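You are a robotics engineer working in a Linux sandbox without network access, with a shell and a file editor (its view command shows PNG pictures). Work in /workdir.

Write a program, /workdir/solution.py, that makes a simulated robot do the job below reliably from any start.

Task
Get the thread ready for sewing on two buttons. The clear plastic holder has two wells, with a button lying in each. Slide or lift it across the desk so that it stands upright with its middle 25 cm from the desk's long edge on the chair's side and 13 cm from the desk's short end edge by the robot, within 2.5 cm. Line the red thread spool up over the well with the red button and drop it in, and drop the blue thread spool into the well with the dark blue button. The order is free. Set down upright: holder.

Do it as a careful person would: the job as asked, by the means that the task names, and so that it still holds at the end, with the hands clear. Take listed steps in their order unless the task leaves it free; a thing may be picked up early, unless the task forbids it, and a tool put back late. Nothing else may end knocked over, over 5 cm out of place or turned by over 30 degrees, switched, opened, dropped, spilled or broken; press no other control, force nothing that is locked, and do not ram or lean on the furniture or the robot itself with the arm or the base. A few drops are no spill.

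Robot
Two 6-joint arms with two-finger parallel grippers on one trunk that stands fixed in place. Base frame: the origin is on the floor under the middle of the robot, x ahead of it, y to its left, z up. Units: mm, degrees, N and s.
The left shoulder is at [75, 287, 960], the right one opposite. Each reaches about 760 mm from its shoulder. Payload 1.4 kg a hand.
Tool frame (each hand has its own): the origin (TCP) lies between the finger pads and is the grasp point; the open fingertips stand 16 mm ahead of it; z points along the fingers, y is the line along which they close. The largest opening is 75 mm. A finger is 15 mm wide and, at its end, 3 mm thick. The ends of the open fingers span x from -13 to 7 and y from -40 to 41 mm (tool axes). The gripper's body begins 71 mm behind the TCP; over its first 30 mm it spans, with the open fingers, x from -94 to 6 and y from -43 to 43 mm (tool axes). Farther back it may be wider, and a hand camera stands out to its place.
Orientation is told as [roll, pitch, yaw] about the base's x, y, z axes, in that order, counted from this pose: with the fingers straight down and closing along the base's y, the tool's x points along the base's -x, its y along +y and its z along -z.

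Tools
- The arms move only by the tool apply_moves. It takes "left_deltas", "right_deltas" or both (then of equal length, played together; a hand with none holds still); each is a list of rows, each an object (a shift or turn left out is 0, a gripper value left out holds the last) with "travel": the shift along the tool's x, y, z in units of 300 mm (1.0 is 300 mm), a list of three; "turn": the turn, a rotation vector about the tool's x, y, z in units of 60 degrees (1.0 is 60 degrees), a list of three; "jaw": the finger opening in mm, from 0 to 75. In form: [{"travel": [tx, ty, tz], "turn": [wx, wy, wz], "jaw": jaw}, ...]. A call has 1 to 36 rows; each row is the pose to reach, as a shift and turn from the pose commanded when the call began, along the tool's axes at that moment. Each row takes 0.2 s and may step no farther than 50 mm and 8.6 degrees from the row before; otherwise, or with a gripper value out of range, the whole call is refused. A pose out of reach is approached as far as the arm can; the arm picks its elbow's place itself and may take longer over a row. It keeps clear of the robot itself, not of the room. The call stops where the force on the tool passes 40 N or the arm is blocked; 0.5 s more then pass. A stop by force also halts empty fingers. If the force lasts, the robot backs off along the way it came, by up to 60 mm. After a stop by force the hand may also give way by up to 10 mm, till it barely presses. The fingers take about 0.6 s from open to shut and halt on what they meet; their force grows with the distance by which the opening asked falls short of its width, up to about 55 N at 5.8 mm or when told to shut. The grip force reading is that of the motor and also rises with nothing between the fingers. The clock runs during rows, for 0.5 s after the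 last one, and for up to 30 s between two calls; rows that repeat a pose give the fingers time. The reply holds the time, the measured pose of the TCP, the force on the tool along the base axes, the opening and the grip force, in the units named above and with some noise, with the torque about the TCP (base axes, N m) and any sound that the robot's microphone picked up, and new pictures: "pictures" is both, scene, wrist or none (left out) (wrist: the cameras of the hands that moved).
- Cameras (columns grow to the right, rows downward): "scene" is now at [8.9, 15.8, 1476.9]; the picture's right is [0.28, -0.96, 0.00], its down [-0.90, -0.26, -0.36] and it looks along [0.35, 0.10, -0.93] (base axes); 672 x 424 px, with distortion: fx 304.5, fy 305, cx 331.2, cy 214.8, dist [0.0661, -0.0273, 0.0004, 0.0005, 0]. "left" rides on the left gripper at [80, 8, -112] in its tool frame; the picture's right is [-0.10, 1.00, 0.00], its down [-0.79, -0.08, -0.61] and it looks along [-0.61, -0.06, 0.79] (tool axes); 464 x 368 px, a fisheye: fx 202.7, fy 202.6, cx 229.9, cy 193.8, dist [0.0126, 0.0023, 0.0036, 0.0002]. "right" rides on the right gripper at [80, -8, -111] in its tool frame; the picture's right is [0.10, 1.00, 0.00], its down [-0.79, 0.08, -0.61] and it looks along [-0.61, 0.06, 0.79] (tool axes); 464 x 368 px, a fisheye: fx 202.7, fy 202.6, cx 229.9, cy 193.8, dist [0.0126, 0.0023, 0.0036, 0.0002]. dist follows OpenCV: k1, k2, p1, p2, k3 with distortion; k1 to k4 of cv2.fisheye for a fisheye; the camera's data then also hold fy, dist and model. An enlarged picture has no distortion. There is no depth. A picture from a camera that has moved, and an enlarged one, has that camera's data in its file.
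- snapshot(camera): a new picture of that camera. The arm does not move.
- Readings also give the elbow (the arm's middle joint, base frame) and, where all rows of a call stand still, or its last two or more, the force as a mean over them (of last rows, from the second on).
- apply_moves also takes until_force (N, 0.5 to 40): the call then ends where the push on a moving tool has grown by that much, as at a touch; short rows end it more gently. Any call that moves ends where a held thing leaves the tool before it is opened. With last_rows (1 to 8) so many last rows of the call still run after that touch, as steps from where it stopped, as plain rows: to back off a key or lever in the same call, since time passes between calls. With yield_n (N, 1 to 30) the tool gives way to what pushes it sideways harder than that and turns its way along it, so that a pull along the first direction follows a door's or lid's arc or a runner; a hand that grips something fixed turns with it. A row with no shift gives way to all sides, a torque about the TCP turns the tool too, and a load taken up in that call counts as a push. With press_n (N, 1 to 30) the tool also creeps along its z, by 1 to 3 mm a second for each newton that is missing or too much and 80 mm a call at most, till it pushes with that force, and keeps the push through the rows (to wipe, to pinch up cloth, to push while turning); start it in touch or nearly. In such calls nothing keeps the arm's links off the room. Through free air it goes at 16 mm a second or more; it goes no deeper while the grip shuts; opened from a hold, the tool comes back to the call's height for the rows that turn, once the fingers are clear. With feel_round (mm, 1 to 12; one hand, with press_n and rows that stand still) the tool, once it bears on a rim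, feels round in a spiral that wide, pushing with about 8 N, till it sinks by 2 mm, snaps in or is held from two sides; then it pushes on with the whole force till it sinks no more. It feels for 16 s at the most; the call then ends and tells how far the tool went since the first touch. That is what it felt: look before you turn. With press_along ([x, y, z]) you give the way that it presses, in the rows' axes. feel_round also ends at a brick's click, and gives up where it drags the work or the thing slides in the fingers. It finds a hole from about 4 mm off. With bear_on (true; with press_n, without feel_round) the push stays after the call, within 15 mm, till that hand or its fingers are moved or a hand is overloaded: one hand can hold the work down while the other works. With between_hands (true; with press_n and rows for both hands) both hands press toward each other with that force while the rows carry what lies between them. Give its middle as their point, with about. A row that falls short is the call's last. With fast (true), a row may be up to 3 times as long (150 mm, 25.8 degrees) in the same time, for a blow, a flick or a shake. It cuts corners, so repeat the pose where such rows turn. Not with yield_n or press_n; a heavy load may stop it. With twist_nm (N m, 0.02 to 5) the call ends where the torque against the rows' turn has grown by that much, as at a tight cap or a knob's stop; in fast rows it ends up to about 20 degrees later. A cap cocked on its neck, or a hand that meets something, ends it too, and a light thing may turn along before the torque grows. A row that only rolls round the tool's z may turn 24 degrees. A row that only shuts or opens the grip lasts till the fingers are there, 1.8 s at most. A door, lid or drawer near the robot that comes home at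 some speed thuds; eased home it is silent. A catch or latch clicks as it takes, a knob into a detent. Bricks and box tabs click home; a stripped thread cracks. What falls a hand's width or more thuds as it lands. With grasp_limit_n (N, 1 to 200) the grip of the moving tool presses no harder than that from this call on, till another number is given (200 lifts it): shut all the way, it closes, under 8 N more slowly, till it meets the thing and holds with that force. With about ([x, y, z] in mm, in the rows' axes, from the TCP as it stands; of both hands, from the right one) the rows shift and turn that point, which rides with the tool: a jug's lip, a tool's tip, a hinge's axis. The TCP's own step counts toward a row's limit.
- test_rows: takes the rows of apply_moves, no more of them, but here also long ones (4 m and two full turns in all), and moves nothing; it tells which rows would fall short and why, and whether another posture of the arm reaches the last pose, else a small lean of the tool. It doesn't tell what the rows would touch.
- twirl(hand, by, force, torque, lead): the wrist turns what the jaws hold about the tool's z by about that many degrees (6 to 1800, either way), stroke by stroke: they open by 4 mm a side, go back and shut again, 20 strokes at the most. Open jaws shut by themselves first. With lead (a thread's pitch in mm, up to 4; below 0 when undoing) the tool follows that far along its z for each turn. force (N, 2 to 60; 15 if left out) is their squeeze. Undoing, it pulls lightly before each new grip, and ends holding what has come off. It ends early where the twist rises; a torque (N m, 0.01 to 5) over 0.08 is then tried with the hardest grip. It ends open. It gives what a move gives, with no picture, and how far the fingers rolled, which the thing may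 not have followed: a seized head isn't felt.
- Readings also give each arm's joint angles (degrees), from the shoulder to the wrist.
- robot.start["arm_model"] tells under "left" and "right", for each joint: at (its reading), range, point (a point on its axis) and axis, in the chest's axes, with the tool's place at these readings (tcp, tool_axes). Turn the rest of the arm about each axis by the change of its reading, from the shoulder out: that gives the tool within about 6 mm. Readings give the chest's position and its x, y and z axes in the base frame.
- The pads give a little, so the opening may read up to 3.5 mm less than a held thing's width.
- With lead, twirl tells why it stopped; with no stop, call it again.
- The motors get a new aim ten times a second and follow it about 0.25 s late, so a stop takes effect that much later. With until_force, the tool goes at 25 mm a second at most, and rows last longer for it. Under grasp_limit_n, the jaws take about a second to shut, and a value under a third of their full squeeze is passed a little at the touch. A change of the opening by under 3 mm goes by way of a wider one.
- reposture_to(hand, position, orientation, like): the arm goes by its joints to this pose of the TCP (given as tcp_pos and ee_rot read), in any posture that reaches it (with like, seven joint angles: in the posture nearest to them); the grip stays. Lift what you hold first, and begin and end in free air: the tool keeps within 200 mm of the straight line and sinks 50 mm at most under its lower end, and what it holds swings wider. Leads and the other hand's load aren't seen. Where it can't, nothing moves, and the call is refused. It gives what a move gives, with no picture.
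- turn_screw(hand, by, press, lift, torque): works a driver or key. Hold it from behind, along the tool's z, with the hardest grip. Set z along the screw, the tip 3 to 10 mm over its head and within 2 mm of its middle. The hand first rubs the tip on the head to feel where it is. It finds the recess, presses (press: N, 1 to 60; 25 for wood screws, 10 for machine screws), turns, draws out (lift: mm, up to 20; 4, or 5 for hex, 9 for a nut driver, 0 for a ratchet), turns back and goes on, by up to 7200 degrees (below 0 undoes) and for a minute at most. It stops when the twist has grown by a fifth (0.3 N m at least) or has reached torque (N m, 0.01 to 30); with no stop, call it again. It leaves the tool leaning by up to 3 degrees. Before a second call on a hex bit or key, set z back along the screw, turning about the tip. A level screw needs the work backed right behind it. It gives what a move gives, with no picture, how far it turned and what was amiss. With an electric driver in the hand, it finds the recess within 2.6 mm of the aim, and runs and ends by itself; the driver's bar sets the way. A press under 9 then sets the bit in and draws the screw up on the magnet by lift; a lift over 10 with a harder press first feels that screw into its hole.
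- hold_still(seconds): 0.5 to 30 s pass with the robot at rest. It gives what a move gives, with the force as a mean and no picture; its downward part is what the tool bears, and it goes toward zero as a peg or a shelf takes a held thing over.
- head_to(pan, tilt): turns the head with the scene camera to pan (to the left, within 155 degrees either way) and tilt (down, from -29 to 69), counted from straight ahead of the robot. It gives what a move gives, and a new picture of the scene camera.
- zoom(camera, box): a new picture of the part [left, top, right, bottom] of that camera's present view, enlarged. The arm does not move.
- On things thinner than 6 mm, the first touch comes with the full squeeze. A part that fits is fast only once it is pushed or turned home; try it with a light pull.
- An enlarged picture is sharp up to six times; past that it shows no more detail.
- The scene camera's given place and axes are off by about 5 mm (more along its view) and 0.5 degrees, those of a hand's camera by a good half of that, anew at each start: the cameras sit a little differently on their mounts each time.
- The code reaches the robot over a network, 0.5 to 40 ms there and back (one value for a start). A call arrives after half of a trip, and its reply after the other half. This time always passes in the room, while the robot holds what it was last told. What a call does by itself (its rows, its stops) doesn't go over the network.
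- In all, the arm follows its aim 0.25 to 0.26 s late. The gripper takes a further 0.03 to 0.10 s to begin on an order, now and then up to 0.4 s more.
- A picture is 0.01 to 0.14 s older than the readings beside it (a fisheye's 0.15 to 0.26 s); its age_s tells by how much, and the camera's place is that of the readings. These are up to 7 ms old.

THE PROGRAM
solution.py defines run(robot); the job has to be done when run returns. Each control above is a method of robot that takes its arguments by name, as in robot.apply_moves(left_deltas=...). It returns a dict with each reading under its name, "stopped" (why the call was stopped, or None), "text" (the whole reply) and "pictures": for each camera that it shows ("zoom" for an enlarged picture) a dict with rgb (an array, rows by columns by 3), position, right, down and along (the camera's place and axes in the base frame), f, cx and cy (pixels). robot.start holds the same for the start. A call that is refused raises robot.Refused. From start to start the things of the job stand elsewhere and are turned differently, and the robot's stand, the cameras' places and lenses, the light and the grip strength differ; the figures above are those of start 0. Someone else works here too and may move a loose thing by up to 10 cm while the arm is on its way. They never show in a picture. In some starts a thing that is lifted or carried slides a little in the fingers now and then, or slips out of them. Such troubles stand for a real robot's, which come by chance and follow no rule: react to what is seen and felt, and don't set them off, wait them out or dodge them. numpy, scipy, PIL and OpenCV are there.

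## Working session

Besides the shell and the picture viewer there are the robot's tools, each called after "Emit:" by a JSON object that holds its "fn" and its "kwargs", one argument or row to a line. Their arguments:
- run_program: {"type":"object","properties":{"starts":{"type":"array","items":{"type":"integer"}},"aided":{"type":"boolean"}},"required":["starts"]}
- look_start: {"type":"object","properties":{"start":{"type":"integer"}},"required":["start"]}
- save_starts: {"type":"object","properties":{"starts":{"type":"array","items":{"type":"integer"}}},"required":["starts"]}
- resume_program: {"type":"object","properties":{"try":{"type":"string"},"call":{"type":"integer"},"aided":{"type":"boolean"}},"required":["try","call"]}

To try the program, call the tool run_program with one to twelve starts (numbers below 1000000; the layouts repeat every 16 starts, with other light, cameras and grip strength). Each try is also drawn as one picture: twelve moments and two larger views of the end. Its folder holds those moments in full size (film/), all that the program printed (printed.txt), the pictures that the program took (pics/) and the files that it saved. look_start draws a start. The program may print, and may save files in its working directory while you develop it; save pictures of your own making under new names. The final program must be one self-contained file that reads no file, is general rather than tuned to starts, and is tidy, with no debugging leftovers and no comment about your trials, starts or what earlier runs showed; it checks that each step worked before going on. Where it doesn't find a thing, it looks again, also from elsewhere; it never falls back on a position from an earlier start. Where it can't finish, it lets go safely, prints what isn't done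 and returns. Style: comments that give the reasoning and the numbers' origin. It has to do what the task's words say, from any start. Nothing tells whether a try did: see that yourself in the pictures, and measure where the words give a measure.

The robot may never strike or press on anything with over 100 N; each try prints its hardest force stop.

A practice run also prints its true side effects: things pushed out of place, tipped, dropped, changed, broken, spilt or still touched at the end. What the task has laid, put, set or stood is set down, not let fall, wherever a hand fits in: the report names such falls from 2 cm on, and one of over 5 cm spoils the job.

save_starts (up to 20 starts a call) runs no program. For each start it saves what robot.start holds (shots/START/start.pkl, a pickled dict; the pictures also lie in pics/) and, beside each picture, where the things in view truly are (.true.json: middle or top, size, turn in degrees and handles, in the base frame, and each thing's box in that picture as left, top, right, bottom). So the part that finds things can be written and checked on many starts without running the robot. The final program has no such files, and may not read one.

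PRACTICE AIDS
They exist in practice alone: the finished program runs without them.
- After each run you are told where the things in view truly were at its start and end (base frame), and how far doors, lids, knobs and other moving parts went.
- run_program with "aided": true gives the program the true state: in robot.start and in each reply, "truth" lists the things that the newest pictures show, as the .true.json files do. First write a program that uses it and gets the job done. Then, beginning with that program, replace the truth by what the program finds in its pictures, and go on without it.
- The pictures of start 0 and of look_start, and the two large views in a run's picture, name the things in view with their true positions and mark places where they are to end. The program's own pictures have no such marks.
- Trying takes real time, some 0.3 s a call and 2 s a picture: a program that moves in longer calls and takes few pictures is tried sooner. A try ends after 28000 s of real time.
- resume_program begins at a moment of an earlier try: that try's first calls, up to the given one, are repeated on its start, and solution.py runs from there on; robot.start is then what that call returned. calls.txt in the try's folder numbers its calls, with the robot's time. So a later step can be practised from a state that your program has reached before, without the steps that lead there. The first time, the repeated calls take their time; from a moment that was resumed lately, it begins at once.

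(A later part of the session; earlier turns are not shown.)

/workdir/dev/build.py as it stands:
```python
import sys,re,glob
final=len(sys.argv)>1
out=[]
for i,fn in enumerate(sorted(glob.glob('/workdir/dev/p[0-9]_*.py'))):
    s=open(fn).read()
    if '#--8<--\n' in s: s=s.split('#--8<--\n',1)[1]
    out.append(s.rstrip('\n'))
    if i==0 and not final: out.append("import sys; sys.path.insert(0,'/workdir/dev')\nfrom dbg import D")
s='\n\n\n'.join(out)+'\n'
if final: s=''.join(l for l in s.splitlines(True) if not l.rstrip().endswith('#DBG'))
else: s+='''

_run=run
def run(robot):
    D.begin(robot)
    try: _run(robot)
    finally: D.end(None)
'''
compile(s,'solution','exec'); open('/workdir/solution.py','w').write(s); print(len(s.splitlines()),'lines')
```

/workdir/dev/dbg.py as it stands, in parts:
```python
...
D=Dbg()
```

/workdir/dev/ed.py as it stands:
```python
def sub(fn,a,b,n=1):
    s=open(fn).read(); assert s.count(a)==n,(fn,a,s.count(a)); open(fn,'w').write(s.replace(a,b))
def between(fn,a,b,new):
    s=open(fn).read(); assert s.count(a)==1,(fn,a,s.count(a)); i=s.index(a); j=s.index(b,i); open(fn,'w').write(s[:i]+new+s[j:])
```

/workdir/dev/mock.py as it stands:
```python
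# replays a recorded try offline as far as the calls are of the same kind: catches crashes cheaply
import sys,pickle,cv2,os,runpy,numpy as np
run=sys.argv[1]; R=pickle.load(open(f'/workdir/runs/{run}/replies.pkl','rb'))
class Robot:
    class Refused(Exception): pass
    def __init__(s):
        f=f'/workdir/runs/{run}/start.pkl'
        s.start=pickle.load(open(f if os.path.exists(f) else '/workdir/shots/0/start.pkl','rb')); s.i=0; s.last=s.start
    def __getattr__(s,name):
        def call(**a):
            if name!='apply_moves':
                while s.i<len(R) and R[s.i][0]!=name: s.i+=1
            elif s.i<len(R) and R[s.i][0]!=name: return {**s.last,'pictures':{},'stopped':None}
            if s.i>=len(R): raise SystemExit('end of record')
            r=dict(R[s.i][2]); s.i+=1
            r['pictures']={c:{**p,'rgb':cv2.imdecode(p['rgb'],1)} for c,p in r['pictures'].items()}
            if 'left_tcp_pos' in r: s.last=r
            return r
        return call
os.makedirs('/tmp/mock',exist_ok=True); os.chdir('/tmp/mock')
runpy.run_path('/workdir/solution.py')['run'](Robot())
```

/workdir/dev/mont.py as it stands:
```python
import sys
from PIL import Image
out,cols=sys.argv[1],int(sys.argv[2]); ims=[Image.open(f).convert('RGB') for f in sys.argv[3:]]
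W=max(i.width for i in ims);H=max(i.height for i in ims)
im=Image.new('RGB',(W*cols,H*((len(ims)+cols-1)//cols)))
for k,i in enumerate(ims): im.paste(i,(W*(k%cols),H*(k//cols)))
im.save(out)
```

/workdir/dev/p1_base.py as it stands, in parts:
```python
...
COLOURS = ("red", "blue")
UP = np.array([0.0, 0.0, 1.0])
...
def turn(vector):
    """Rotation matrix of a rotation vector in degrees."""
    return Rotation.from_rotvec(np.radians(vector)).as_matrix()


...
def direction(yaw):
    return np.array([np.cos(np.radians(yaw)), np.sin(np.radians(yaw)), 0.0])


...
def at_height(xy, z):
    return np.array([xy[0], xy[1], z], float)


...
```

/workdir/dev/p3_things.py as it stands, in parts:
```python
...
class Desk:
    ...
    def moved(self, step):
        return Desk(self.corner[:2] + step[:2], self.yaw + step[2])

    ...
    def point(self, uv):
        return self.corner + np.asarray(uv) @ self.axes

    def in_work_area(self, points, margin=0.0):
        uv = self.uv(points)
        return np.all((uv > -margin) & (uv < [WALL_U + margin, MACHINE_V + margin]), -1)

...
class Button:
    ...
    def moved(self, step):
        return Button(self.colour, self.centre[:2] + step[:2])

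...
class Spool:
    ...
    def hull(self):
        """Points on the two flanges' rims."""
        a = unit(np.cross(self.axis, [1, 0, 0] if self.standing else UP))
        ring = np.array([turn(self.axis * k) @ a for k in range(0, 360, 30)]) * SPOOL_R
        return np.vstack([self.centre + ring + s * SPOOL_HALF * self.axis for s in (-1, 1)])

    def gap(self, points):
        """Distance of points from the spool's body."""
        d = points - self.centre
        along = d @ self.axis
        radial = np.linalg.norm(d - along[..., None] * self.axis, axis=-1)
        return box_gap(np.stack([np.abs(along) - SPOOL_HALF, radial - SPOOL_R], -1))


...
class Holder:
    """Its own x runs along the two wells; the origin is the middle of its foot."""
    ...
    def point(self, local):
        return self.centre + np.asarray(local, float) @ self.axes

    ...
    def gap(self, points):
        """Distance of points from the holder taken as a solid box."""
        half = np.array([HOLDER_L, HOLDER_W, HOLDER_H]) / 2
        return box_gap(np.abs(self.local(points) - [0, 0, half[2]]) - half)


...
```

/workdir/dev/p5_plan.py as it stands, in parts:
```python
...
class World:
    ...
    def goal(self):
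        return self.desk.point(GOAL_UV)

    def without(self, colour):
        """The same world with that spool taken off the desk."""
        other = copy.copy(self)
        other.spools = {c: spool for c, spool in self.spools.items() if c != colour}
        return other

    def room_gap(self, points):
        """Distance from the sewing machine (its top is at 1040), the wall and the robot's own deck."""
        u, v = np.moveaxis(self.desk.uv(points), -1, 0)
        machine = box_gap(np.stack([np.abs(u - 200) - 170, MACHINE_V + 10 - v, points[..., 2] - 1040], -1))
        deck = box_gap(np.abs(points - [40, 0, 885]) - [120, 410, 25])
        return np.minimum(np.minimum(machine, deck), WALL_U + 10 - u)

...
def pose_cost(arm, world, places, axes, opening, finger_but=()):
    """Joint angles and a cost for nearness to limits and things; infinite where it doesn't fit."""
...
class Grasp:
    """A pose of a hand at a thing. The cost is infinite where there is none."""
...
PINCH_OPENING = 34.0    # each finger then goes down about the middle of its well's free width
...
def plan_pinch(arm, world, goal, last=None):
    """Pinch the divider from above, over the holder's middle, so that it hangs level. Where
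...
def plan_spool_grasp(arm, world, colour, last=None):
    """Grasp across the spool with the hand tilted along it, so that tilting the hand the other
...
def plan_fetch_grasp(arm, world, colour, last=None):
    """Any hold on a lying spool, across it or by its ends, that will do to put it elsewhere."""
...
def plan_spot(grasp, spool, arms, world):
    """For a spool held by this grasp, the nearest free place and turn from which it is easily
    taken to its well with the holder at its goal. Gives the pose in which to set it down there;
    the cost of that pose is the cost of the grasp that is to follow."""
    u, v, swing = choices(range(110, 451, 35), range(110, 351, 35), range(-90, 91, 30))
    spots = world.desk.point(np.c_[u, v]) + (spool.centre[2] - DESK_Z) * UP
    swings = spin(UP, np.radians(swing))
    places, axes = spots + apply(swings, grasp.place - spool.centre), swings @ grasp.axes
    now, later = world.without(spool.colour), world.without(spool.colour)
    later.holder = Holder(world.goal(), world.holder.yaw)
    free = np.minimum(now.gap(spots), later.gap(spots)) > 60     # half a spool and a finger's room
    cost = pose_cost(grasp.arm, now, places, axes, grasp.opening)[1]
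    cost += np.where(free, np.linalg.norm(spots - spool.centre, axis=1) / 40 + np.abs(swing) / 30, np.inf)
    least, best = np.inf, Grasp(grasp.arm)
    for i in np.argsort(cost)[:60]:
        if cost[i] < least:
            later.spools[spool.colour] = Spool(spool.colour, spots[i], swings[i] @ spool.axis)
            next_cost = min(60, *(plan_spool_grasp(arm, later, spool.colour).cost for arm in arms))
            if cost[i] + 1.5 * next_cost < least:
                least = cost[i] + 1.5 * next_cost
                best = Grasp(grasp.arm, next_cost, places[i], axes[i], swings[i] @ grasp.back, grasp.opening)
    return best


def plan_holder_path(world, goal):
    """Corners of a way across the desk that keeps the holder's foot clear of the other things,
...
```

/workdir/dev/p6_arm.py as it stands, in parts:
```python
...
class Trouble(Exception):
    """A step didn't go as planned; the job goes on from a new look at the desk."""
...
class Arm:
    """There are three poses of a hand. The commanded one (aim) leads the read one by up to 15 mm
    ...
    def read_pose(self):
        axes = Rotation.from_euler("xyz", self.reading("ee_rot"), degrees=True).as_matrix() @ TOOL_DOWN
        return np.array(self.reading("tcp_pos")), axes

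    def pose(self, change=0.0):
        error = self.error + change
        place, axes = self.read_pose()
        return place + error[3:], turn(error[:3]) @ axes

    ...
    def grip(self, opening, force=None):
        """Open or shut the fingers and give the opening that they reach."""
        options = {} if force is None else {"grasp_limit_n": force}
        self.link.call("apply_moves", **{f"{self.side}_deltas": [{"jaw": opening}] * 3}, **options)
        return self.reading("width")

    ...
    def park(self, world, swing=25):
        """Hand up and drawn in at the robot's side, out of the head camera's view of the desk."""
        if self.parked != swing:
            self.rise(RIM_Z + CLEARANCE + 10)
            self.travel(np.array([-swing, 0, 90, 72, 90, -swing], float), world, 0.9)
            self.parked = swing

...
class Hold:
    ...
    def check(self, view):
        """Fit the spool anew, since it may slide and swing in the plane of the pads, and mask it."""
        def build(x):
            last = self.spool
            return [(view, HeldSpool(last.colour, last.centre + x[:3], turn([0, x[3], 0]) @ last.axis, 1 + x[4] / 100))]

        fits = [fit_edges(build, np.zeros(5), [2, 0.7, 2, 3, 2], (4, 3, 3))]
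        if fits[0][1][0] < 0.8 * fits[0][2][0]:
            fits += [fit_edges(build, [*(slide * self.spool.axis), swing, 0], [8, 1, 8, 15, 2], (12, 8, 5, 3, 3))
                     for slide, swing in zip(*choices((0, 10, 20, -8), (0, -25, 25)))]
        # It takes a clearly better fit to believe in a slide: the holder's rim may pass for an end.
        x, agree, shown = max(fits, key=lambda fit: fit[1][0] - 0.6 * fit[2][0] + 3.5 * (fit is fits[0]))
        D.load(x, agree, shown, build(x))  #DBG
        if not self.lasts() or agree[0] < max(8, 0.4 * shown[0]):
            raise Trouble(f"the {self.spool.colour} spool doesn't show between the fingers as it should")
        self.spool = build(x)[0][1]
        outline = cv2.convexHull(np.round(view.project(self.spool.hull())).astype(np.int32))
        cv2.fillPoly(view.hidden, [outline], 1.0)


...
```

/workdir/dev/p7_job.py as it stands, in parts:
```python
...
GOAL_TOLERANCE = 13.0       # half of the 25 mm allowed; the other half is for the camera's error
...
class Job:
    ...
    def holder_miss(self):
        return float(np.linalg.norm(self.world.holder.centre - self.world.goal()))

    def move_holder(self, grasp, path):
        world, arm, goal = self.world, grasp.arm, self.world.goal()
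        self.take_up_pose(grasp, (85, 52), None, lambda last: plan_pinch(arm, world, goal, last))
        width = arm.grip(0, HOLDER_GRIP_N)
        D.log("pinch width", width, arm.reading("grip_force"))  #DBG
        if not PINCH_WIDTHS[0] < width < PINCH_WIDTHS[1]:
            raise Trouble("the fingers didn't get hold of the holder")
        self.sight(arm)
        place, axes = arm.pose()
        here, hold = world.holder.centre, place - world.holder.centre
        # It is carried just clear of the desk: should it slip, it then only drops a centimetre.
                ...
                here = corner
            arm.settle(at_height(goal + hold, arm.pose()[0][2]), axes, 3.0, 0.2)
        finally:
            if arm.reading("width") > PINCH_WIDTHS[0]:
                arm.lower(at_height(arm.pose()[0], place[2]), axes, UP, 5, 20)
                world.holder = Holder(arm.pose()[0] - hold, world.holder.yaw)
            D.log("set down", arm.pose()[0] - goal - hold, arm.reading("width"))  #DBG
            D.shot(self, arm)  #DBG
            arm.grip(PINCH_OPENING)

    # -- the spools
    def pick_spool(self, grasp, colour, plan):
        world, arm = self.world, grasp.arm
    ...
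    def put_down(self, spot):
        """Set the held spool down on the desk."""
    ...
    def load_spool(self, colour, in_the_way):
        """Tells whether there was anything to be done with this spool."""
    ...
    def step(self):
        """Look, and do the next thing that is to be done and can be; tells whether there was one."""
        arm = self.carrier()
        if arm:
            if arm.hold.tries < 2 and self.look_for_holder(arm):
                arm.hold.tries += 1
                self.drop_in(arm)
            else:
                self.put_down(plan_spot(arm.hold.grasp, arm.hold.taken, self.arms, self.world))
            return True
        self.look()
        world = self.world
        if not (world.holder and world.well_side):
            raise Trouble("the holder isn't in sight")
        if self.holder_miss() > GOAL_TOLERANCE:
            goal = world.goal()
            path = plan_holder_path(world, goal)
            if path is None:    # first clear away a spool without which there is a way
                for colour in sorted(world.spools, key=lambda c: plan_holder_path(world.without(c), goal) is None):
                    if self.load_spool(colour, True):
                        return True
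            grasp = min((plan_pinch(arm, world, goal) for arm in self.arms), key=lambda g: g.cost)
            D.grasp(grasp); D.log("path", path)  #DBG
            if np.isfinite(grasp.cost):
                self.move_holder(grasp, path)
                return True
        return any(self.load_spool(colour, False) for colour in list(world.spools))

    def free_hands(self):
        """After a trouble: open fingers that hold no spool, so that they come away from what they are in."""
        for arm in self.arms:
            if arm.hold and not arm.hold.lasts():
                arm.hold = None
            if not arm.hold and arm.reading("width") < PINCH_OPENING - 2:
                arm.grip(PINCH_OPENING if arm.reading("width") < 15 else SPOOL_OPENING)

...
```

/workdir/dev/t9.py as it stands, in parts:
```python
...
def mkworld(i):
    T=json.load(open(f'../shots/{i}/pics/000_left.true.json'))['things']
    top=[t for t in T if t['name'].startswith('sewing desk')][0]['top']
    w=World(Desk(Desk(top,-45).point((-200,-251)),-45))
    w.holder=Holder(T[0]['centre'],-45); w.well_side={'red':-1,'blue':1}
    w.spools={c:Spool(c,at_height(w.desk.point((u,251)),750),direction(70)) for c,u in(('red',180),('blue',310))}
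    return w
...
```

```bash
cd /workdir/dev && python3 mont.py /tmp/m.png 4 ../runs/013_start8/d1{25,28,3[0-9]}_load.jpg ../runs/014_start11/d0{77,8[0-9]}_load.jpg 2>/dev/null || python3 mont.py /tmp/m.png 4 $(ls ../runs/013_start8/d1[23]*_load.jpg ../runs/014_start11/d0[78]*_load.jpg)
cat > t11.py <<'E'
from t9 import *
import sys
from multiprocessing import Pool
def one(seed):
    rng=np.random.default_rng(seed); i=seed%16; w=mkworld(i); goal=w.goal()
    bob=w.desk.point([(440,282),(485,270),(529,282)]) if 0 else None
    what=rng.choice(['holder','holder2','red','blue'])
    for _ in range(100):
        w=mkworld(i); d=direction(rng.uniform(0,360))*rng.uniform(40,100); rot=rng.uniform(-30,30)
        if what=='holder2': w.holder=Holder(goal,-45)
        if what.startswith('holder'): w.holder=w.holder.moved([d[0],d[1],rot]); t=w.holder
        else: w.spools[what]=w.spools[what].moved([d[0],d[1],rot]); t=w.spools[what]
        uv=w.desk.uv(t.centre)
        a,b=w.spools.values()
        if uv.min()>30 and all(w.holder.gap(s.hull()).min()>3 for s in (a,b)) and a.gap(b.hull()).min()>3: break
    log=[f'{seed} L{i} {what} uv{uv}']; fetches={c:0 for c in COLOURS}
    def load(c,way):
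        g=min((plan_spool_grasp(a,w,c) for a in arms),key=lambda g:g.cost)
        if g.cost>9 and fetches[c]<2:
            f=min((plan_fetch_grasp(a,w,c) for a in arms),key=lambda g:g.cost)
            if np.isfinite(f.cost):
                s=plan_spot(f,w.spools[c],arms,w)
                if s.cost<(np.inf if way else min(g.cost-3,50)):
                    R=s.axes@f.axes.T; sp=w.spools[c]; w.spools[c]=Spool(c,s.place+R@(sp.centre-f.place),R@sp.axis); fetches[c]+=1
                    log.append(f'F{c[0]}{f.arm.side[0]}{f.cost:.0f}'); return True
        if np.isfinite(g.cost): log.append(f'{c[0]}{g.arm.side[0]}{g.cost:.0f}'); w.spools.pop(c); return True
        return False
    def step():
        if np.linalg.norm(w.holder.centre-goal)>13:
            path=plan_holder_path(w,goal)
            if path is None:
                for c in sorted(w.spools,key=lambda c:plan_holder_path(w.without(c),goal) is None):
                    if load(c,True): return True
            g=min((plan_pinch(a,w,goal) for a in arms),key=lambda g:g.cost)
            if np.isfinite(g.cost): log.append(f'H{g.arm.side[0]}{g.cost:.0f}'+('!' if path is None else '')); w.holder=Holder(goal,w.holder.yaw); return True
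        return any(load(c,False) for c in list(w.spools))
    for _ in range(10):
        if not step(): break
    ok=not w.spools and np.linalg.norm(w.holder.centre-goal)<13
    return ok,' '.join(log)
if __name__=='__main__':
    with Pool(8) as p: res=p.map(one,range(int(sys.argv[1]),int(sys.argv[2])))
    print(sum(r[0] for r in res),len(res))
    import re
    for ok,l in res:
        if not ok or '!' in l or max([int(x) for x in re.findall(r'[lr](\d+)',l.split(']')[1])] or [0])>25: print('ok  ' if ok else 'FAIL',l)
E
nproc; time python3 t11.py 0 192
```

```text
2
191 192
FAIL 18 L2 blue uv[341. 203.] Hr0 rl2
real	5m11.432s
user	10m2.410s
sys	0m5.743s
```

View /tmp/m.png

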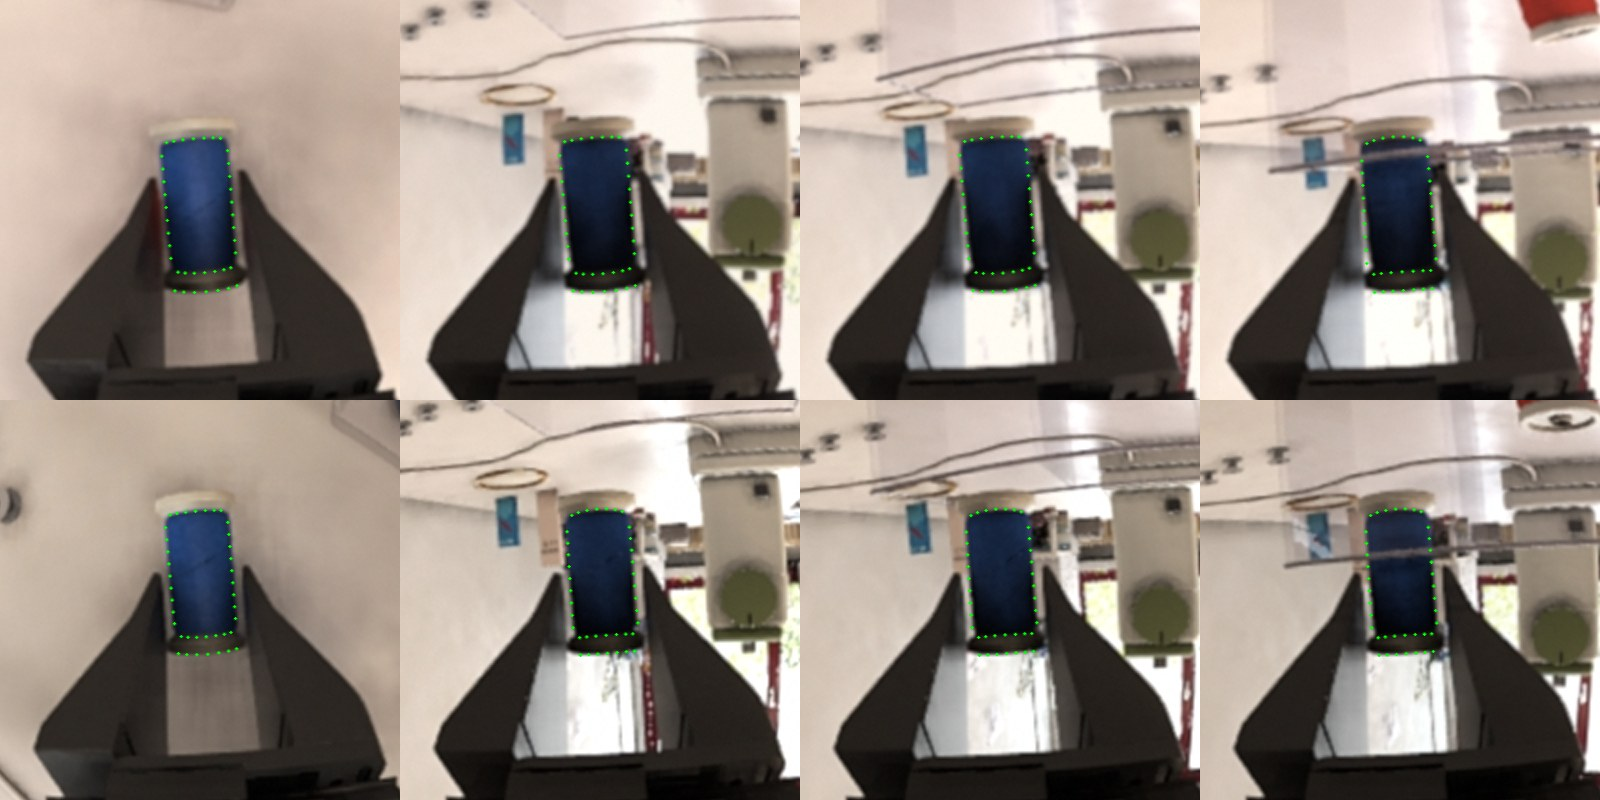

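```bash
cd /workdir/dev && cat > /tmp/e.py <<'E'
import sys; sys.path.insert(0,'/workdir/dev')
from ed import *
sub('p6_arm.py','''        x, agree, shown = max(fits, key=lambda fit: fit[1][0] - 0.6 * fit[2][0] + 3.5 * (fit is fits[0]))
''','''        scores = [agree[0] - 0.6 * shown[0] - abs(x[3]) / 6 for x, agree, shown in fits]
        x, agree, shown = fits[np.argmax(scores) if max(scores) > scores[0] + 3.5 else 0]
''')
sub('p5_plan.py','''    def room_gap(self, points):''','''    def with_holder_at(self, place):
        other = copy.copy(self)
        other.holder = Holder(place, self.holder.yaw)
        return other

    def room_gap(self, points):''')
sub('p5_plan.py','''    now, later = world.without(spool.colour), world.without(spool.colour)
    later.holder = Holder(world.goal(), world.holder.yaw)
''','''    now, later = world.without(spool.colour), world.without(spool.colour).with_holder_at(world.goal())
''')
between('p7_job.py','''        if self.holder_miss() > GOAL_TOLERANCE:''','''    def free_hands''','''        if self.holder_miss() > GOAL_TOLERANCE:
            goal = world.goal()
            # First clear away a spool that is in the holder's way, or that it would shut in.
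            blocked = plan_holder_path(world, goal) is None
            for colour in sorted(world.spools, key=lambda c: blocked and plan_holder_path(world.without(c), goal) is None):
                if (blocked or self.shut_in(colour, goal)) and self.load_spool(colour, True):
                    return True
            if self.move_holder(goal):
                return True
        if any(self.load_spool(colour, False) for colour in list(world.spools)):
            return True
        # A spool that lies too near the holder to be grasped is freed by setting the holder aside.
        asides = [world.holder.centre + 55 * direction(world.desk.yaw + k) for k in range(0, 360, 45)]
        return any(world.desk.in_work_area(aside, -60) and plan_holder_path(world, aside) and not self.shut_in(colour, aside)
                   and self.move_holder(aside) for colour in world.spools for aside in asides)

''')
sub('p7_job.py','''    def move_holder(self, grasp, path):
        world, arm, goal = self.world, grasp.arm, self.world.goal()
''','''    def shut_in(self, colour, place):
        """Whether no hand could take up this spool, were the holder at that place."""
        world = self.world.with_holder_at(place)
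        return all(plan(arm, world, colour).cost > 20 for plan in (plan_fetch_grasp, plan_spool_grasp) for arm in self.arms)

    def move_holder(self, goal):
        """Pinch the holder, carry it there and set it down; tells whether a hand can reach so far."""
        world = self.world
        grasp = min((plan_pinch(arm, world, goal) for arm in self.arms), key=lambda g: g.cost)
        if not np.isfinite(grasp.cost):
            return False
        arm, path = grasp.arm, plan_holder_path(world, goal)
        D.grasp(grasp); D.log("path", path)  #DBG
''')
sub('p7_job.py','''            arm.grip(PINCH_OPENING)

    # -- the spools''','''            arm.grip(PINCH_OPENING)
        return True

    # -- the spools''')
sub('build.py','''    try: _run(robot)
''','''    if __import__('os').path.exists('/workdir/dev/INJECT'): exec(open('/workdir/dev/inject.py').read(),globals()); inject(robot)
    try: _run(robot)
''')
E
python3 /tmp/e.py; cat > inject.py <<'E'
# practice only: faults made by the robot itself, to exercise the recovery code
def inject(robot):
    import json
    todo=open('/workdir/dev/INJECT').read().split()
    key=abs(hash(tuple(robot.start['left_tcp_pos']+robot.start['right_tcp_pos'])))
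    rng=np.random.default_rng(key); kind=todo[key%len(todo)]; st={'done':False,'looks':0}
    D.log('INJECT',kind); print('scenario',kind)
    if kind.startswith('drop'):
        orig=Arm.follow; st['skip']=int(rng.integers(2))
        def follow(self,places,axes,pace,jaw=None):
            if self.hold and len(places)>20 and not st['done']:
                if st['skip']: st['skip']-=1
                else:
                    st['done']=True; n=int(rng.uniform(0.05,0.8)*len(places))
                    orig(self,places[:n],axes[:n],pace); self.grip(50); self.grip(0); self.aim=self.read_pose()
                    D.log('INJECT dropped at',self.pose()[0]); raise Trouble('slip')
            return orig(self,places,axes,pace,jaw)
        Arm.follow=follow
        return
    look=Job.look
    when={'red':2,'blue':3,'holder1':1,'holder2':2,'holder3':3,'near':2,'stand':2,'goal':1}[kind]
    def look2(self):
        look(self); st['looks']+=1
        if st['looks']!=when or st['done']: return
        st['done']=True; stale=copy.deepcopy(self.world); w=self.world
        for _ in range(200):
            d=direction(rng.uniform(0,360))*rng.uniform(35,100)
            if kind.startswith('holder'):
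                g=w.holder.centre+d
                if w.desk.in_work_area(g,-45) and plan_holder_path(w,g) and self.move_holder(g): break
            else:
                c=kind if kind in w.spools else list(w.spools)[0]; sp=w.spools[c]
                if kind=='near': d=at_height(w.holder.centre+direction(rng.uniform(0,360))*rng.uniform(55,95),750)-sp.centre
                if kind=='goal': d=at_height(w.goal()+d*0.6,750)-sp.centre
                g=min((plan_fetch_grasp(a,w,c) for a in self.arms),key=lambda g:g.cost)
                R=turn(UP*rng.uniform(-40,40))
                if kind=='stand':
                    g=min((plan_spool_grasp(a,w,c) for a in self.arms),key=lambda g:g.cost)
                    R=turn(g.axes[:,1]*90*np.sign((turn(g.axes[:,1]*90)@g.axes)[2,2]*-1+(turn(g.axes[:,1]*-90)@g.axes)[2,2])); d=d+13*UP
                place=sp.centre+d+R@(g.place-sp.centre); new=Spool(c,sp.centre+d,R@sp.axis)
                if not w.desk.in_work_area(new.centre,-50) or w.gap(new.hull(),[sp]).min()<4: continue
                if pose_cost(g.arm,w.without(c),place[None],(R@g.axes)[None],40 if g.opening<60 else 70)[1][0]>(14 if kind!='near' else 60): continue
                self.pick_spool(g,c,plan_spool_grasp if kind=='stand' else plan_fetch_grasp); h=g.arm.hold
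                self.put_down(Grasp(g.arm,0,sp.centre+d+R@(h.grasp.place-h.taken.centre),R@h.grasp.axes,UP,40 if g.opening<60 else 70)); break
        w.spools={}; w.holder=None
        for a in self.arms: a.park(w)
        D.log('INJECT moved',d); self.world=stale
        if kind in('near','stand','goal'): look(self)
        if kind in('holder2','holder3') and rng.random()<0.6: self.alarms=3; D.log('INJECT no alarms')
    Job.look=look2
E
echo "drop drop holder1 holder2 holder3 red blue near stand goal drop" > INJECT; python3 build.py; mv INJECT I2; timeout 100 python3 mock.py 015_start16 2>&1 | tail -2; mv I2 INJECT; python3 - <<'E'
import pickle,glob
todo=open('/workdir/dev/INJECT').read().split()
for i in range(32):
    s=pickle.load(open(f'/workdir/shots/{i}/start.pkl','rb')); print(i,todo[abs(hash(tuple(s['left_tcp_pos']+s['right_tcp_pos'])))%len(todo)],end='; ')
E
```

```text
1737 lines
Done.
0 blue; 1 drop; 2 stand; 3 blue; 4 holder2; 5 holder2; 6 drop; 7 stand; 8 blue; 9 near; 10 holder3; 11 drop; 12 blue; 13 blue; 14 red; 15 holder3; 16 drop; 17 near; 18 drop; 19 near; 20 drop; 21 drop; 22 goal; 23 drop; 24 goal; 25 drop; 26 goal; 27 drop; 28 drop; 29 near; 30 holder1; 31 near; 
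```

Emit:
{"fn": "run_program", "kwargs": {
  "starts": [1,2,5,9,10,11,14,21],
  "aided": true
}}

```text
start 1: the program ran to its end; ended at 217 s after 123 calls; force stops 0; side effects: none; picture: runs/016_start1/film.png
truly, at the start (base frame, mm): case holder middle [603.0, -138.0, 787.0], turned -45.0 degrees; sewing desk right end top [474.0, 163.0, 735.0], turned -45.0 degrees; thread spool middle [460.0, 177.0, 750.0], turned -60.0 degrees; case holder first cell top [582.0, -117.0, 739.0], turned -45.0 degrees; thread spool middle [552.0, 85.0, 750.0], turned -60.0 degrees
truly, at the end (base frame, mm): case holder middle [429.0, 41.0, 787.0], turned -45.0 degrees; sewing desk right end top [474.0, 163.0, 735.0], turned -45.0 degrees; thread spool middle [410.0, 50.0, 771.0], turned 10.0 degrees; case holder first cell top [408.0, 62.0, 739.0], turned -45.0 degrees; thread spool middle [455.0, 34.0, 771.0], turned 12.0 degrees; case holder second cell top [450.0, 20.0, 739.0], turned -45.0 degrees; handwheel middle [653.0, 335.0, 957.0], turned to -0.0 degrees (shut 0.0, open 360.0); bobbin winder latch middle [672.0, 354.0, 1027.0], slid to 0.0 (shut 0.0, open 7.0); bobbin winder shaft middle [691.0, 373.0, 1023.0], turned to -0.0 degrees (shut 0.0, open 360.0); sewing machine power switch middle [641.0, 360.0, 821.0], slid to -0.0 (shut 0.0, open 10.0); speed slider middle [704.0, 471.0, 814.0], slid to 0.0 (shut 0.0, open 58.0)
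truly, parts that move: handwheel turns from 0 (shut) to 360 (open) degrees: -0 at the start, -0 to -0 on the way, -0 at the end; bobbin winder latch slides from 0 (shut) to 7 (open) mm: 0 at the start, 0 to 0 on the way, 0 at the end; bobbin winder shaft turns from 0 (shut) to 360 (open) degrees: -0 at the start, -0 to -0 on the way, -0 at the end; sewing machine power switch slides from 0 (shut) to 10 (open) mm: -0 at the start, -0 to -0 on the way, -0 at the end; speed slider slides from 0 (shut) to 58 (open) mm: 0 at the start, 0 to 0 on the way, 0 at the end; dot stitch key slides from 0 (shut) to 2 (open) mm: -0 at the start, -0 to -0 on the way, -0 at the end; button stitch key slides from 0 (shut) to 2 (open) mm: -0 at the start, -0 to -0 on the way, -0 at the end; cross stitch key slides from 0 (shut) to 2 (open) mm: -0 at the start, -0 to -0 on the way, -0 at the end
scenario drop
Done.

start 2: the program ran to its end; ended at 317 s after 149 calls; force stops 0; side effects: none; picture: runs/016_start2/film.png
truly, at the start (base frame, mm): case holder middle [472.0, -67.0, 787.0], turned -45.0 degrees; sewing desk right end top [544.0, 163.0, 735.0], turned -45.0 degrees; thread spool middle [530.0, 177.0, 750.0], turned -60.0 degrees; case holder first cell top [451.0, -46.0, 739.0], turned -45.0 degrees; thread spool middle [622.0, 85.0, 750.0], turned -60.0 degrees; case holder second cell top [493.0, -88.0, 739.0], turned -45.0 degrees; coat button middle [451.0, -46.0, 741.0], turned -45.0 degrees
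truly, at the end (base frame, mm): case holder middle [495.0, 43.0, 787.0], turned -45.0 degrees; sewing desk right end top [544.0, 163.0, 735.0], turned -45.0 degrees; thread spool middle [467.0, 52.0, 771.0], turned 50.0 degrees; case holder first cell top [474.0, 64.0, 739.0], turned -45.0 degrees; thread spool middle [517.0, 22.0, 771.0], turned 25.0 degrees; case holder second cell top [516.0, 22.0, 739.0], turned -45.0 degrees; handwheel middle [724.0, 335.0, 957.0], turned to -0.0 degrees (shut 0.0, open 360.0); bobbin winder latch middle [743.0, 355.0, 1027.0], slid to 0.0 (shut 0.0, open 7.0); bobbin winder shaft middle [761.0, 373.0, 1023.0], turned to -0.0 degrees (shut 0.0, open 360.0); sewing machine power switch middle [712.0, 360.0, 821.0], slid to -0.0 (shut 0.0, open 10.0)
truly, parts that move: handwheel turns from 0 (shut) to 360 (open) degrees: -0 at the start, -0 to -0 on the way, -0 at the end; bobbin winder latch slides from 0 (shut) to 7 (open) mm: 0 at the start, 0 to 0 on the way, 0 at the end; bobbin winder shaft turns from 0 (shut) to 360 (open) degrees: -0 at the start, -0 to -0 on the way, -0 at the end; sewing machine power switch slides from 0 (shut) to 10 (open) mm: -0 at the start, -0 to -0 on the way, -0 at the end; dot stitch key slides from 0 (shut) to 2 (open) mm: -0 at the start, -0 to -0 on the way, -0 at the end; button stitch key slides from 0 (shut) to 2 (open) mm: -0 at the start, -0 to -0 on the way, -0 at the end; speed slider slides from 0 (shut) to 58 (open) mm: 0 at the start, 0 to 0 on the way, 0 at the end
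scenario stand
Done.

start 5: the program ran to its end; ended at 306 s after 166 calls; force stops 0; side effects: none; picture: runs/016_start5/film.png
truly, at the start (base frame, mm): case holder middle [617.0, -165.0, 787.0], turned -45.0 degrees; sewing desk right end top [474.0, 163.0, 735.0], turned -45.0 degrees; thread spool middle [460.0, 177.0, 750.0], turned -60.0 degrees; case holder first cell top [596.0, -144.0, 739.0], turned -45.0 degrees; thread spool middle [552.0, 85.0, 750.0], turned -60.0 degrees; case holder second cell top [638.0, -186.0, 739.0], turned -45.0 degrees; handwheel middle [653.0, 335.0, 957.0], turned to -0.0 degrees (shut 0.0, open 360.0); bobbin winder latch middle [672.0, 354.0, 1027.0], slid to 0.0 (shut 0.0, open 7.0); bobbin winder shaft middle [691.0, 373.0, 1023.0], turned to -0.0 degrees (shut 0.0, open 360.0); sewing machine power switch middle [641.0, 360.0, 821.0], slid to -0.0 (shut 0.0, open 10.0); coat button middle [596.0, -144.0, 741.0], turned -45.0 degrees
truly, at the end (base frame, mm): case holder middle [418.0, 37.0, 787.0], turned -44.0 degrees; sewing desk right end top [474.0, 163.0, 735.0], turned -45.0 degrees; thread spool middle [391.0, 47.0, 771.0], turned 52.0 degrees; case holder first cell top [397.0, 58.0, 739.0], turned -44.0 degrees; thread spool middle [425.0, 14.0, 771.0], turned -11.0 degrees; case holder second cell top [440.0, 17.0, 739.0], turned -44.0 degrees; handwheel middle [653.0, 335.0, 957.0], turned to -0.0 degrees (shut 0.0, open 360.0); bobbin winder latch middle [672.0, 354.0, 1027.0], slid to 0.0 (shut 0.0, open 7.0); bobbin winder shaft middle [691.0, 373.0, 1023.0], turned to -0.0 degrees (shut 0.0, open 360.0); sewing machine power switch middle [641.0, 360.0, 821.0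], slid to -0.0 (shut 0.0, open 10.0); speed slider middle [704.0, 471.0, 814.0], slid to 0.0 (shut 0.0, open 58.0)
truly, parts that move: handwheel turns from 0 (shut) to 360 (open) degrees: -0 at the start, -0 to -0 on the way, -0 at the end; bobbin winder latch slides from 0 (shut) to 7 (open) mm: 0 at the start, 0 to 0 on the way, 0 at the end; bobbin winder shaft turns from 0 (shut) to 360 (open) degrees: -0 at the start, -0 to -0 on the way, -0 at the end; sewing machine power switch slides from 0 (shut) to 10 (open) mm: -0 at the start, -0 to -0 on the way, -0 at the end; speed slider slides from 0 (shut) to 58 (open) mm: 0 at the start, 0 to 0 on the way, 0 at the end; dot stitch key slides from 0 (shut) to 2 (open) mm: -0 at the start, -0 to -0 on the way, -0 at the end; button stitch key slides from 0 (shut) to 2 (open) mm: -0 at the start, -0 to -0 on the way, -0 at the end; cross stitch key slides from 0 (shut) to 2 (open) mm: -0 at the start, -0 to -0 on the way, -0 at the end
scenario holder2
Done.

start 9: the program ran to its end; ended at 196 s after 101 calls; force stops 0; side effects: none; picture: runs/016_start9/film.png
truly, at the start (base frame, mm): case holder middle [566.0, -101.0, 787.0], turned -45.0 degrees; sewing desk right end top [509.0, 127.0, 735.0], turned -45.0 degrees; thread spool middle [495.0, 141.0, 750.0], turned -60.0 degrees; case holder first cell top [546.0, -80.0, 739.0], turned -45.0 degrees; thread spool middle [587.0, 49.0, 750.0], turned -60.0 degrees; coat button middle [546.0, -80.0, 741.0], turned -45.0 degrees
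truly, at the end (base frame, mm): case holder middle [463.0, 3.0, 787.0], turned -45.0 degrees; sewing desk right end top [509.0, 127.0, 735.0], turned -45.0 degrees; thread spool middle [445.0, 20.0, 771.0], turned 48.0 degrees; case holder first cell top [442.0, 23.0, 739.0], turned -45.0 degrees; thread spool middle [486.0, -22.0, 771.0], turned 39.0 degrees; case holder second cell top [484.0, -18.0, 739.0], turned -45.0 degrees; handwheel middle [688.0, 299.0, 957.0], turned to -0.0 degrees (shut 0.0, open 360.0); bobbin winder latch middle [708.0, 319.0, 1027.0], slid to 0.0 (shut 0.0, open 7.0); bobbin winder shaft middle [726.0, 337.0, 1023.0], turned to -0.0 degrees (shut 0.0, open 360.0); sewing machine power switch middle [677.0, 325.0, 821.0], slid to -0.0 (shut 0.0, open 10.0)
truly, parts that move: handwheel turns from 0 (shut) to 360 (open) degrees: -0 at the start, -0 to -0 on the way, -0 at the end; bobbin winder latch slides from 0 (shut) to 7 (open) mm: 0 at the start, 0 to 0 on the way, 0 at the end; sewing machine power switch slides from 0 (shut) to 10 (open) mm: -0 at the start, -0 to -0 on the way, -0 at the end; bobbin winder shaft turns from 0 (shut) to 360 (open) degrees: -0 at the start, -0 to -0 on the way, -0 at the end; dot stitch key slides from 0 (shut) to 2 (open) mm: -0 at the start, -0 to -0 on the way, -0 at the end; button stitch key slides from 0 (shut) to 2 (open) mm: -0 at the start, -0 to -0 on the way, -0 at the end; cross stitch key slides from 0 (shut) to 2 (open) mm: -0 at the start, -0 to -0 on the way, -0 at the end; speed slider slides from 0 (shut) to 58 (open) mm: 0 at the start, 0 to 0 on the way, 0 at the end
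scenario near
Done.

start 10: the program ran to its end; ended at 310 s after 171 calls; force stops 0; side effects: none; picture: runs/016_start10/film.png
truly, at the start (base frame, mm): case holder middle [545.0, -149.0, 787.0], turned -45.0 degrees; sewing desk right end top [474.0, 163.0, 735.0], turned -45.0 degrees; thread spool middle [460.0, 177.0, 750.0], turned -60.0 degrees; case holder first cell top [524.0, -128.0, 739.0], turned -45.0 degrees; thread spool middle [552.0, 85.0, 750.0], turned -60.0 degrees; case holder second cell top [566.0, -170.0, 739.0], turned -45.0 degrees; handwheel middle [653.0, 335.0, 957.0], turned to -0.0 degrees (shut 0.0, open 360.0); bobbin winder latch middle [672.0, 355.0, 1027.0], slid to 0.0 (shut 0.0, open 7.0); bobbin winder shaft middle [691.0, 373.0, 1023.0], turned to -0.0 degrees (shut 0.0, open 360.0); sewing machine power switch middle [641.0, 360.0, 821.0], slid to -0.0 (shut 0.0, open 10.0)
truly, at the end (base frame, mm): case holder middle [423.0, 45.0, 787.0], turned -44.0 degrees; sewing desk right end top [474.0, 163.0, 735.0], turned -45.0 degrees; thread spool middle [397.0, 66.0, 771.0], turned -13.0 degrees; case holder first cell top [401.0, 66.0, 739.0], turned -44.0 degrees; thread spool middle [442.0, 10.0, 771.0], turned -50.0 degrees; case holder second cell top [444.0, 24.0, 739.0], turned -44.0 degrees; handwheel middle [653.0, 335.0, 957.0], turned to -0.0 degrees (shut 0.0, open 360.0); bobbin winder latch middle [672.0, 355.0, 1027.0], slid to 0.0 (shut 0.0, open 7.0); bobbin winder shaft middle [691.0, 373.0, 1023.0], turned to -0.0 degrees (shut 0.0, open 360.0); sewing machine power switch middle [641.0, 360.0, 821.0], slid to -0.0 (shut 0.0, open 10.0); speed slider middle [704.0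, 472.0, 814.0], slid to 0.0 (shut 0.0, open 58.0)
truly, parts that move: handwheel turns from 0 (shut) to 360 (open) degrees: -0 at the start, -0 to -0 on the way, -0 at the end; bobbin winder latch slides from 0 (shut) to 7 (open) mm: 0 at the start, 0 to 0 on the way, 0 at the end; bobbin winder shaft turns from 0 (shut) to 360 (open) degrees: -0 at the start, -0 to -0 on the way, -0 at the end; sewing machine power switch slides from 0 (shut) to 10 (open) mm: -0 at the start, -0 to -0 on the way, -0 at the end; speed slider slides from 0 (shut) to 58 (open) mm: 0 at the start, 0 to 0 on the way, 0 at the end; dot stitch key slides from 0 (shut) to 2 (open) mm: -0 at the start, -0 to -0 on the way, -0 at the end; button stitch key slides from 0 (shut) to 2 (open) mm: -0 at the start, -0 to -0 on the way, -0 at the end; cross stitch key slides from 0 (shut) to 2 (open) mm: -0 at the start, -0 to -0 on the way, -0 at the end
scenario holder3
Done.

start 11: the program ran to its end; ended at 218 s after 133 calls; force stops 0; side effects: none; picture: runs/016_start11/film.png
truly, at the start (base frame, mm): case holder middle [432.0, -88.0, 787.0], turned -45.0 degrees; sewing desk right end top [509.0, 127.0, 735.0], turned -45.0 degrees; thread spool middle [495.0, 141.0, 750.0], turned -60.0 degrees; case holder first cell top [411.0, -68.0, 739.0], turned -45.0 degrees; thread spool middle [587.0, 49.0, 750.0], turned -60.0 degrees; case holder second cell top [453.0, -109.0, 739.0], turned -45.0 degrees; coat button middle [411.0, -68.0, 741.0], turned -45.0 degrees; coat button middle [453.0, -109.0, 741.0], turned -45.0 degrees
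truly, at the end (base frame, mm): case holder middle [457.0, 4.0, 787.0], turned -46.0 degrees; sewing desk right end top [509.0, 127.0, 735.0], turned -45.0 degrees; thread spool middle [436.0, 9.0, 770.0], turned 46.0 degrees; case holder first cell top [436.0, 25.0, 739.0], turned -46.0 degrees; thread spool middle [477.0, -9.0, 771.0], turned 39.0 degrees; case holder second cell top [478.0, -17.0, 739.0], turned -46.0 degrees; handwheel middle [688.0, 299.0, 957.0], turned to -0.0 degrees (shut 0.0, open 360.0); bobbin winder latch middle [708.0, 319.0, 1027.0], slid to 0.0 (shut 0.0, open 7.0); bobbin winder shaft middle [726.0, 337.0, 1023.0], turned to -0.0 degrees (shut 0.0, open 360.0); sewing machine power switch middle [677.0, 325.0, 821.0], slid to -0.0 (shut 0.0, open 10.0)
truly, parts that move: handwheel turns from 0 (shut) to 360 (open) degrees: -0 at the start, -0 to -0 on the way, -0 at the end; bobbin winder latch slides from 0 (shut) to 7 (open) mm: 0 at the start, 0 to 0 on the way, 0 at the end; bobbin winder shaft turns from 0 (shut) to 360 (open) degrees: -0 at the start, -0 to -0 on the way, -0 at the end; sewing machine power switch slides from 0 (shut) to 10 (open) mm: -0 at the start, -0 to -0 on the way, -0 at the end; dot stitch key slides from 0 (shut) to 2 (open) mm: -0 at the start, -0 to -0 on the way, -0 at the end; button stitch key slides from 0 (shut) to 2 (open) mm: -0 at the start, -0 to -0 on the way, -0 at the end; cross stitch key slides from 0 (shut) to 2 (open) mm: -0 at the start, -0 to -0 on the way, -0 at the end; speed slider slides from 0 (shut) to 58 (open) mm: 0 at the start, 0 to 0 on the way, 0 at the end
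scenario drop
Done.

start 14: the program ran to its end; ended at 252 s after 132 calls; force stops 0; side effects: none; picture: runs/016_start14/film.png
truly, at the start (base frame, mm): case holder middle [604.0, -113.0, 787.0], turned -45.0 degrees; sewing desk right end top [509.0, 127.0, 735.0], turned -45.0 degrees; thread spool middle [495.0, 142.0, 750.0], turned -60.0 degrees; case holder first cell top [583.0, -92.0, 739.0], turned -45.0 degrees; thread spool middle [587.0, 50.0, 750.0], turned -60.0 degrees; case holder second cell top [625.0, -134.0, 739.0], turned -45.0 degrees; coat button middle [583.0, -92.0, 741.0], turned -45.0 degrees
truly, at the end (base frame, mm): case holder middle [463.0, 6.0, 787.0], turned -45.0 degrees; sewing desk right end top [509.0, 127.0, 735.0], turned -45.0 degrees; thread spool middle [431.0, 28.0, 767.0], turned 88.0 degrees; case holder first cell top [442.0, 26.0, 739.0], turned -45.0 degrees; thread spool middle [471.0, -22.0, 771.0], turned 49.0 degrees; case holder second cell top [484.0, -15.0, 739.0], turned -45.0 degrees; handwheel middle [688.0, 300.0, 957.0], turned to -0.0 degrees (shut 0.0, open 360.0); bobbin winder latch middle [708.0, 319.0, 1027.0], slid to 0.0 (shut 0.0, open 7.0); bobbin winder shaft middle [726.0, 338.0, 1023.0], turned to -0.0 degrees (shut 0.0, open 360.0); sewing machine power switch middle [677.0, 325.0, 821.0], slid to -0.0 (shut 0.0, open 10.0)
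truly, parts that move: handwheel turns from 0 (shut) to 360 (open) degrees: -0 at the start, -0 to -0 on the way, -0 at the end; bobbin winder latch slides from 0 (shut) to 7 (open) mm: 0 at the start, 0 to 0 on the way, 0 at the end; sewing machine power switch slides from 0 (shut) to 10 (open) mm: -0 at the start, -0 to -0 on the way, -0 at the end; bobbin winder shaft turns from 0 (shut) to 360 (open) degrees: -0 at the start, -0 to -0 on the way, -0 at the end; dot stitch key slides from 0 (shut) to 2 (open) mm: -0 at the start, -0 to -0 on the way, -0 at the end; button stitch key slides from 0 (shut) to 2 (open) mm: -0 at the start, -0 to -0 on the way, -0 at the end; cross stitch key slides from 0 (shut) to 2 (open) mm: -0 at the start, -0 to -0 on the way, -0 at the end; speed slider slides from 0 (shut) to 58 (open) mm: 0 at the start, 0 to 0 on the way, 0 at the end
scenario red
Done.

start 21: the program ran to its end; ended at 159 s after 92 calls; force stops 0; side effects: none; picture: runs/016_start21/film.png
truly, at the start (base frame, mm): case holder middle [617.0, -165.0, 787.0], turned -45.0 degrees; sewing desk right end top [474.0, 163.0, 735.0], turned -45.0 degrees; thread spool middle [460.0, 177.0, 750.0], turned -60.0 degrees; case holder first cell top [597.0, -144.0, 739.0], turned -45.0 degrees; thread spool middle [552.0, 85.0, 750.0], turned -60.0 degrees
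truly, at the end (base frame, mm): case holder middle [424.0, 36.0, 787.0], turned -45.0 degrees; sewing desk right end top [474.0, 163.0, 735.0], turned -45.0 degrees; thread spool middle [415.0, 64.0, 771.0], turned 35.0 degrees; case holder first cell top [403.0, 56.0, 739.0], turned -45.0 degrees; thread spool middle [390.0, 56.0, 825.0], turned -99.0 degrees; case holder second cell top [445.0, 15.0, 739.0], turned -45.0 degrees; handwheel middle [653.0, 335.0, 957.0], turned to -0.0 degrees (shut 0.0, open 360.0); bobbin winder latch middle [672.0, 355.0, 1027.0], slid to 0.0 (shut 0.0, open 7.0); bobbin winder shaft middle [691.0, 373.0, 1023.0], turned to -0.0 degrees (shut 0.0, open 360.0); sewing machine power switch middle [641.0, 360.0, 821.0], slid to -0.0 (shut 0.0, open 10.0); speed slider middle [704.0, 472.0, 814.0], slid to 0.0 (shut 0.0, open 58.0)
truly, parts that move: handwheel turns from 0 (shut) to 360 (open) degrees: -0 at the start, -0 to -0 on the way, -0 at the end; bobbin winder latch slides from 0 (shut) to 7 (open) mm: 0 at the start, 0 to 0 on the way, 0 at the end; bobbin winder shaft turns from 0 (shut) to 360 (open) degrees: -0 at the start, -0 to -0 on the way, -0 at the end; sewing machine power switch slides from 0 (shut) to 10 (open) mm: -0 at the start, -0 to -0 on the way, -0 at the end; speed slider slides from 0 (shut) to 58 (open) mm: 0 at the start, 0 to 0 on the way, 0 at the end; dot stitch key slides from 0 (shut) to 2 (open) mm: -0 at the start, -0 to -0 on the way, -0 at the end; button stitch key slides from 0 (shut) to 2 (open) mm: -0 at the start, -0 to -0 on the way, -0 at the end; cross stitch key slides from 0 (shut) to 2 (open) mm: -0 at the start, -0 to -0 on the way, -0 at the end
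scenario drop
Not done: the blue spool isn't seen in the well with its button.
```

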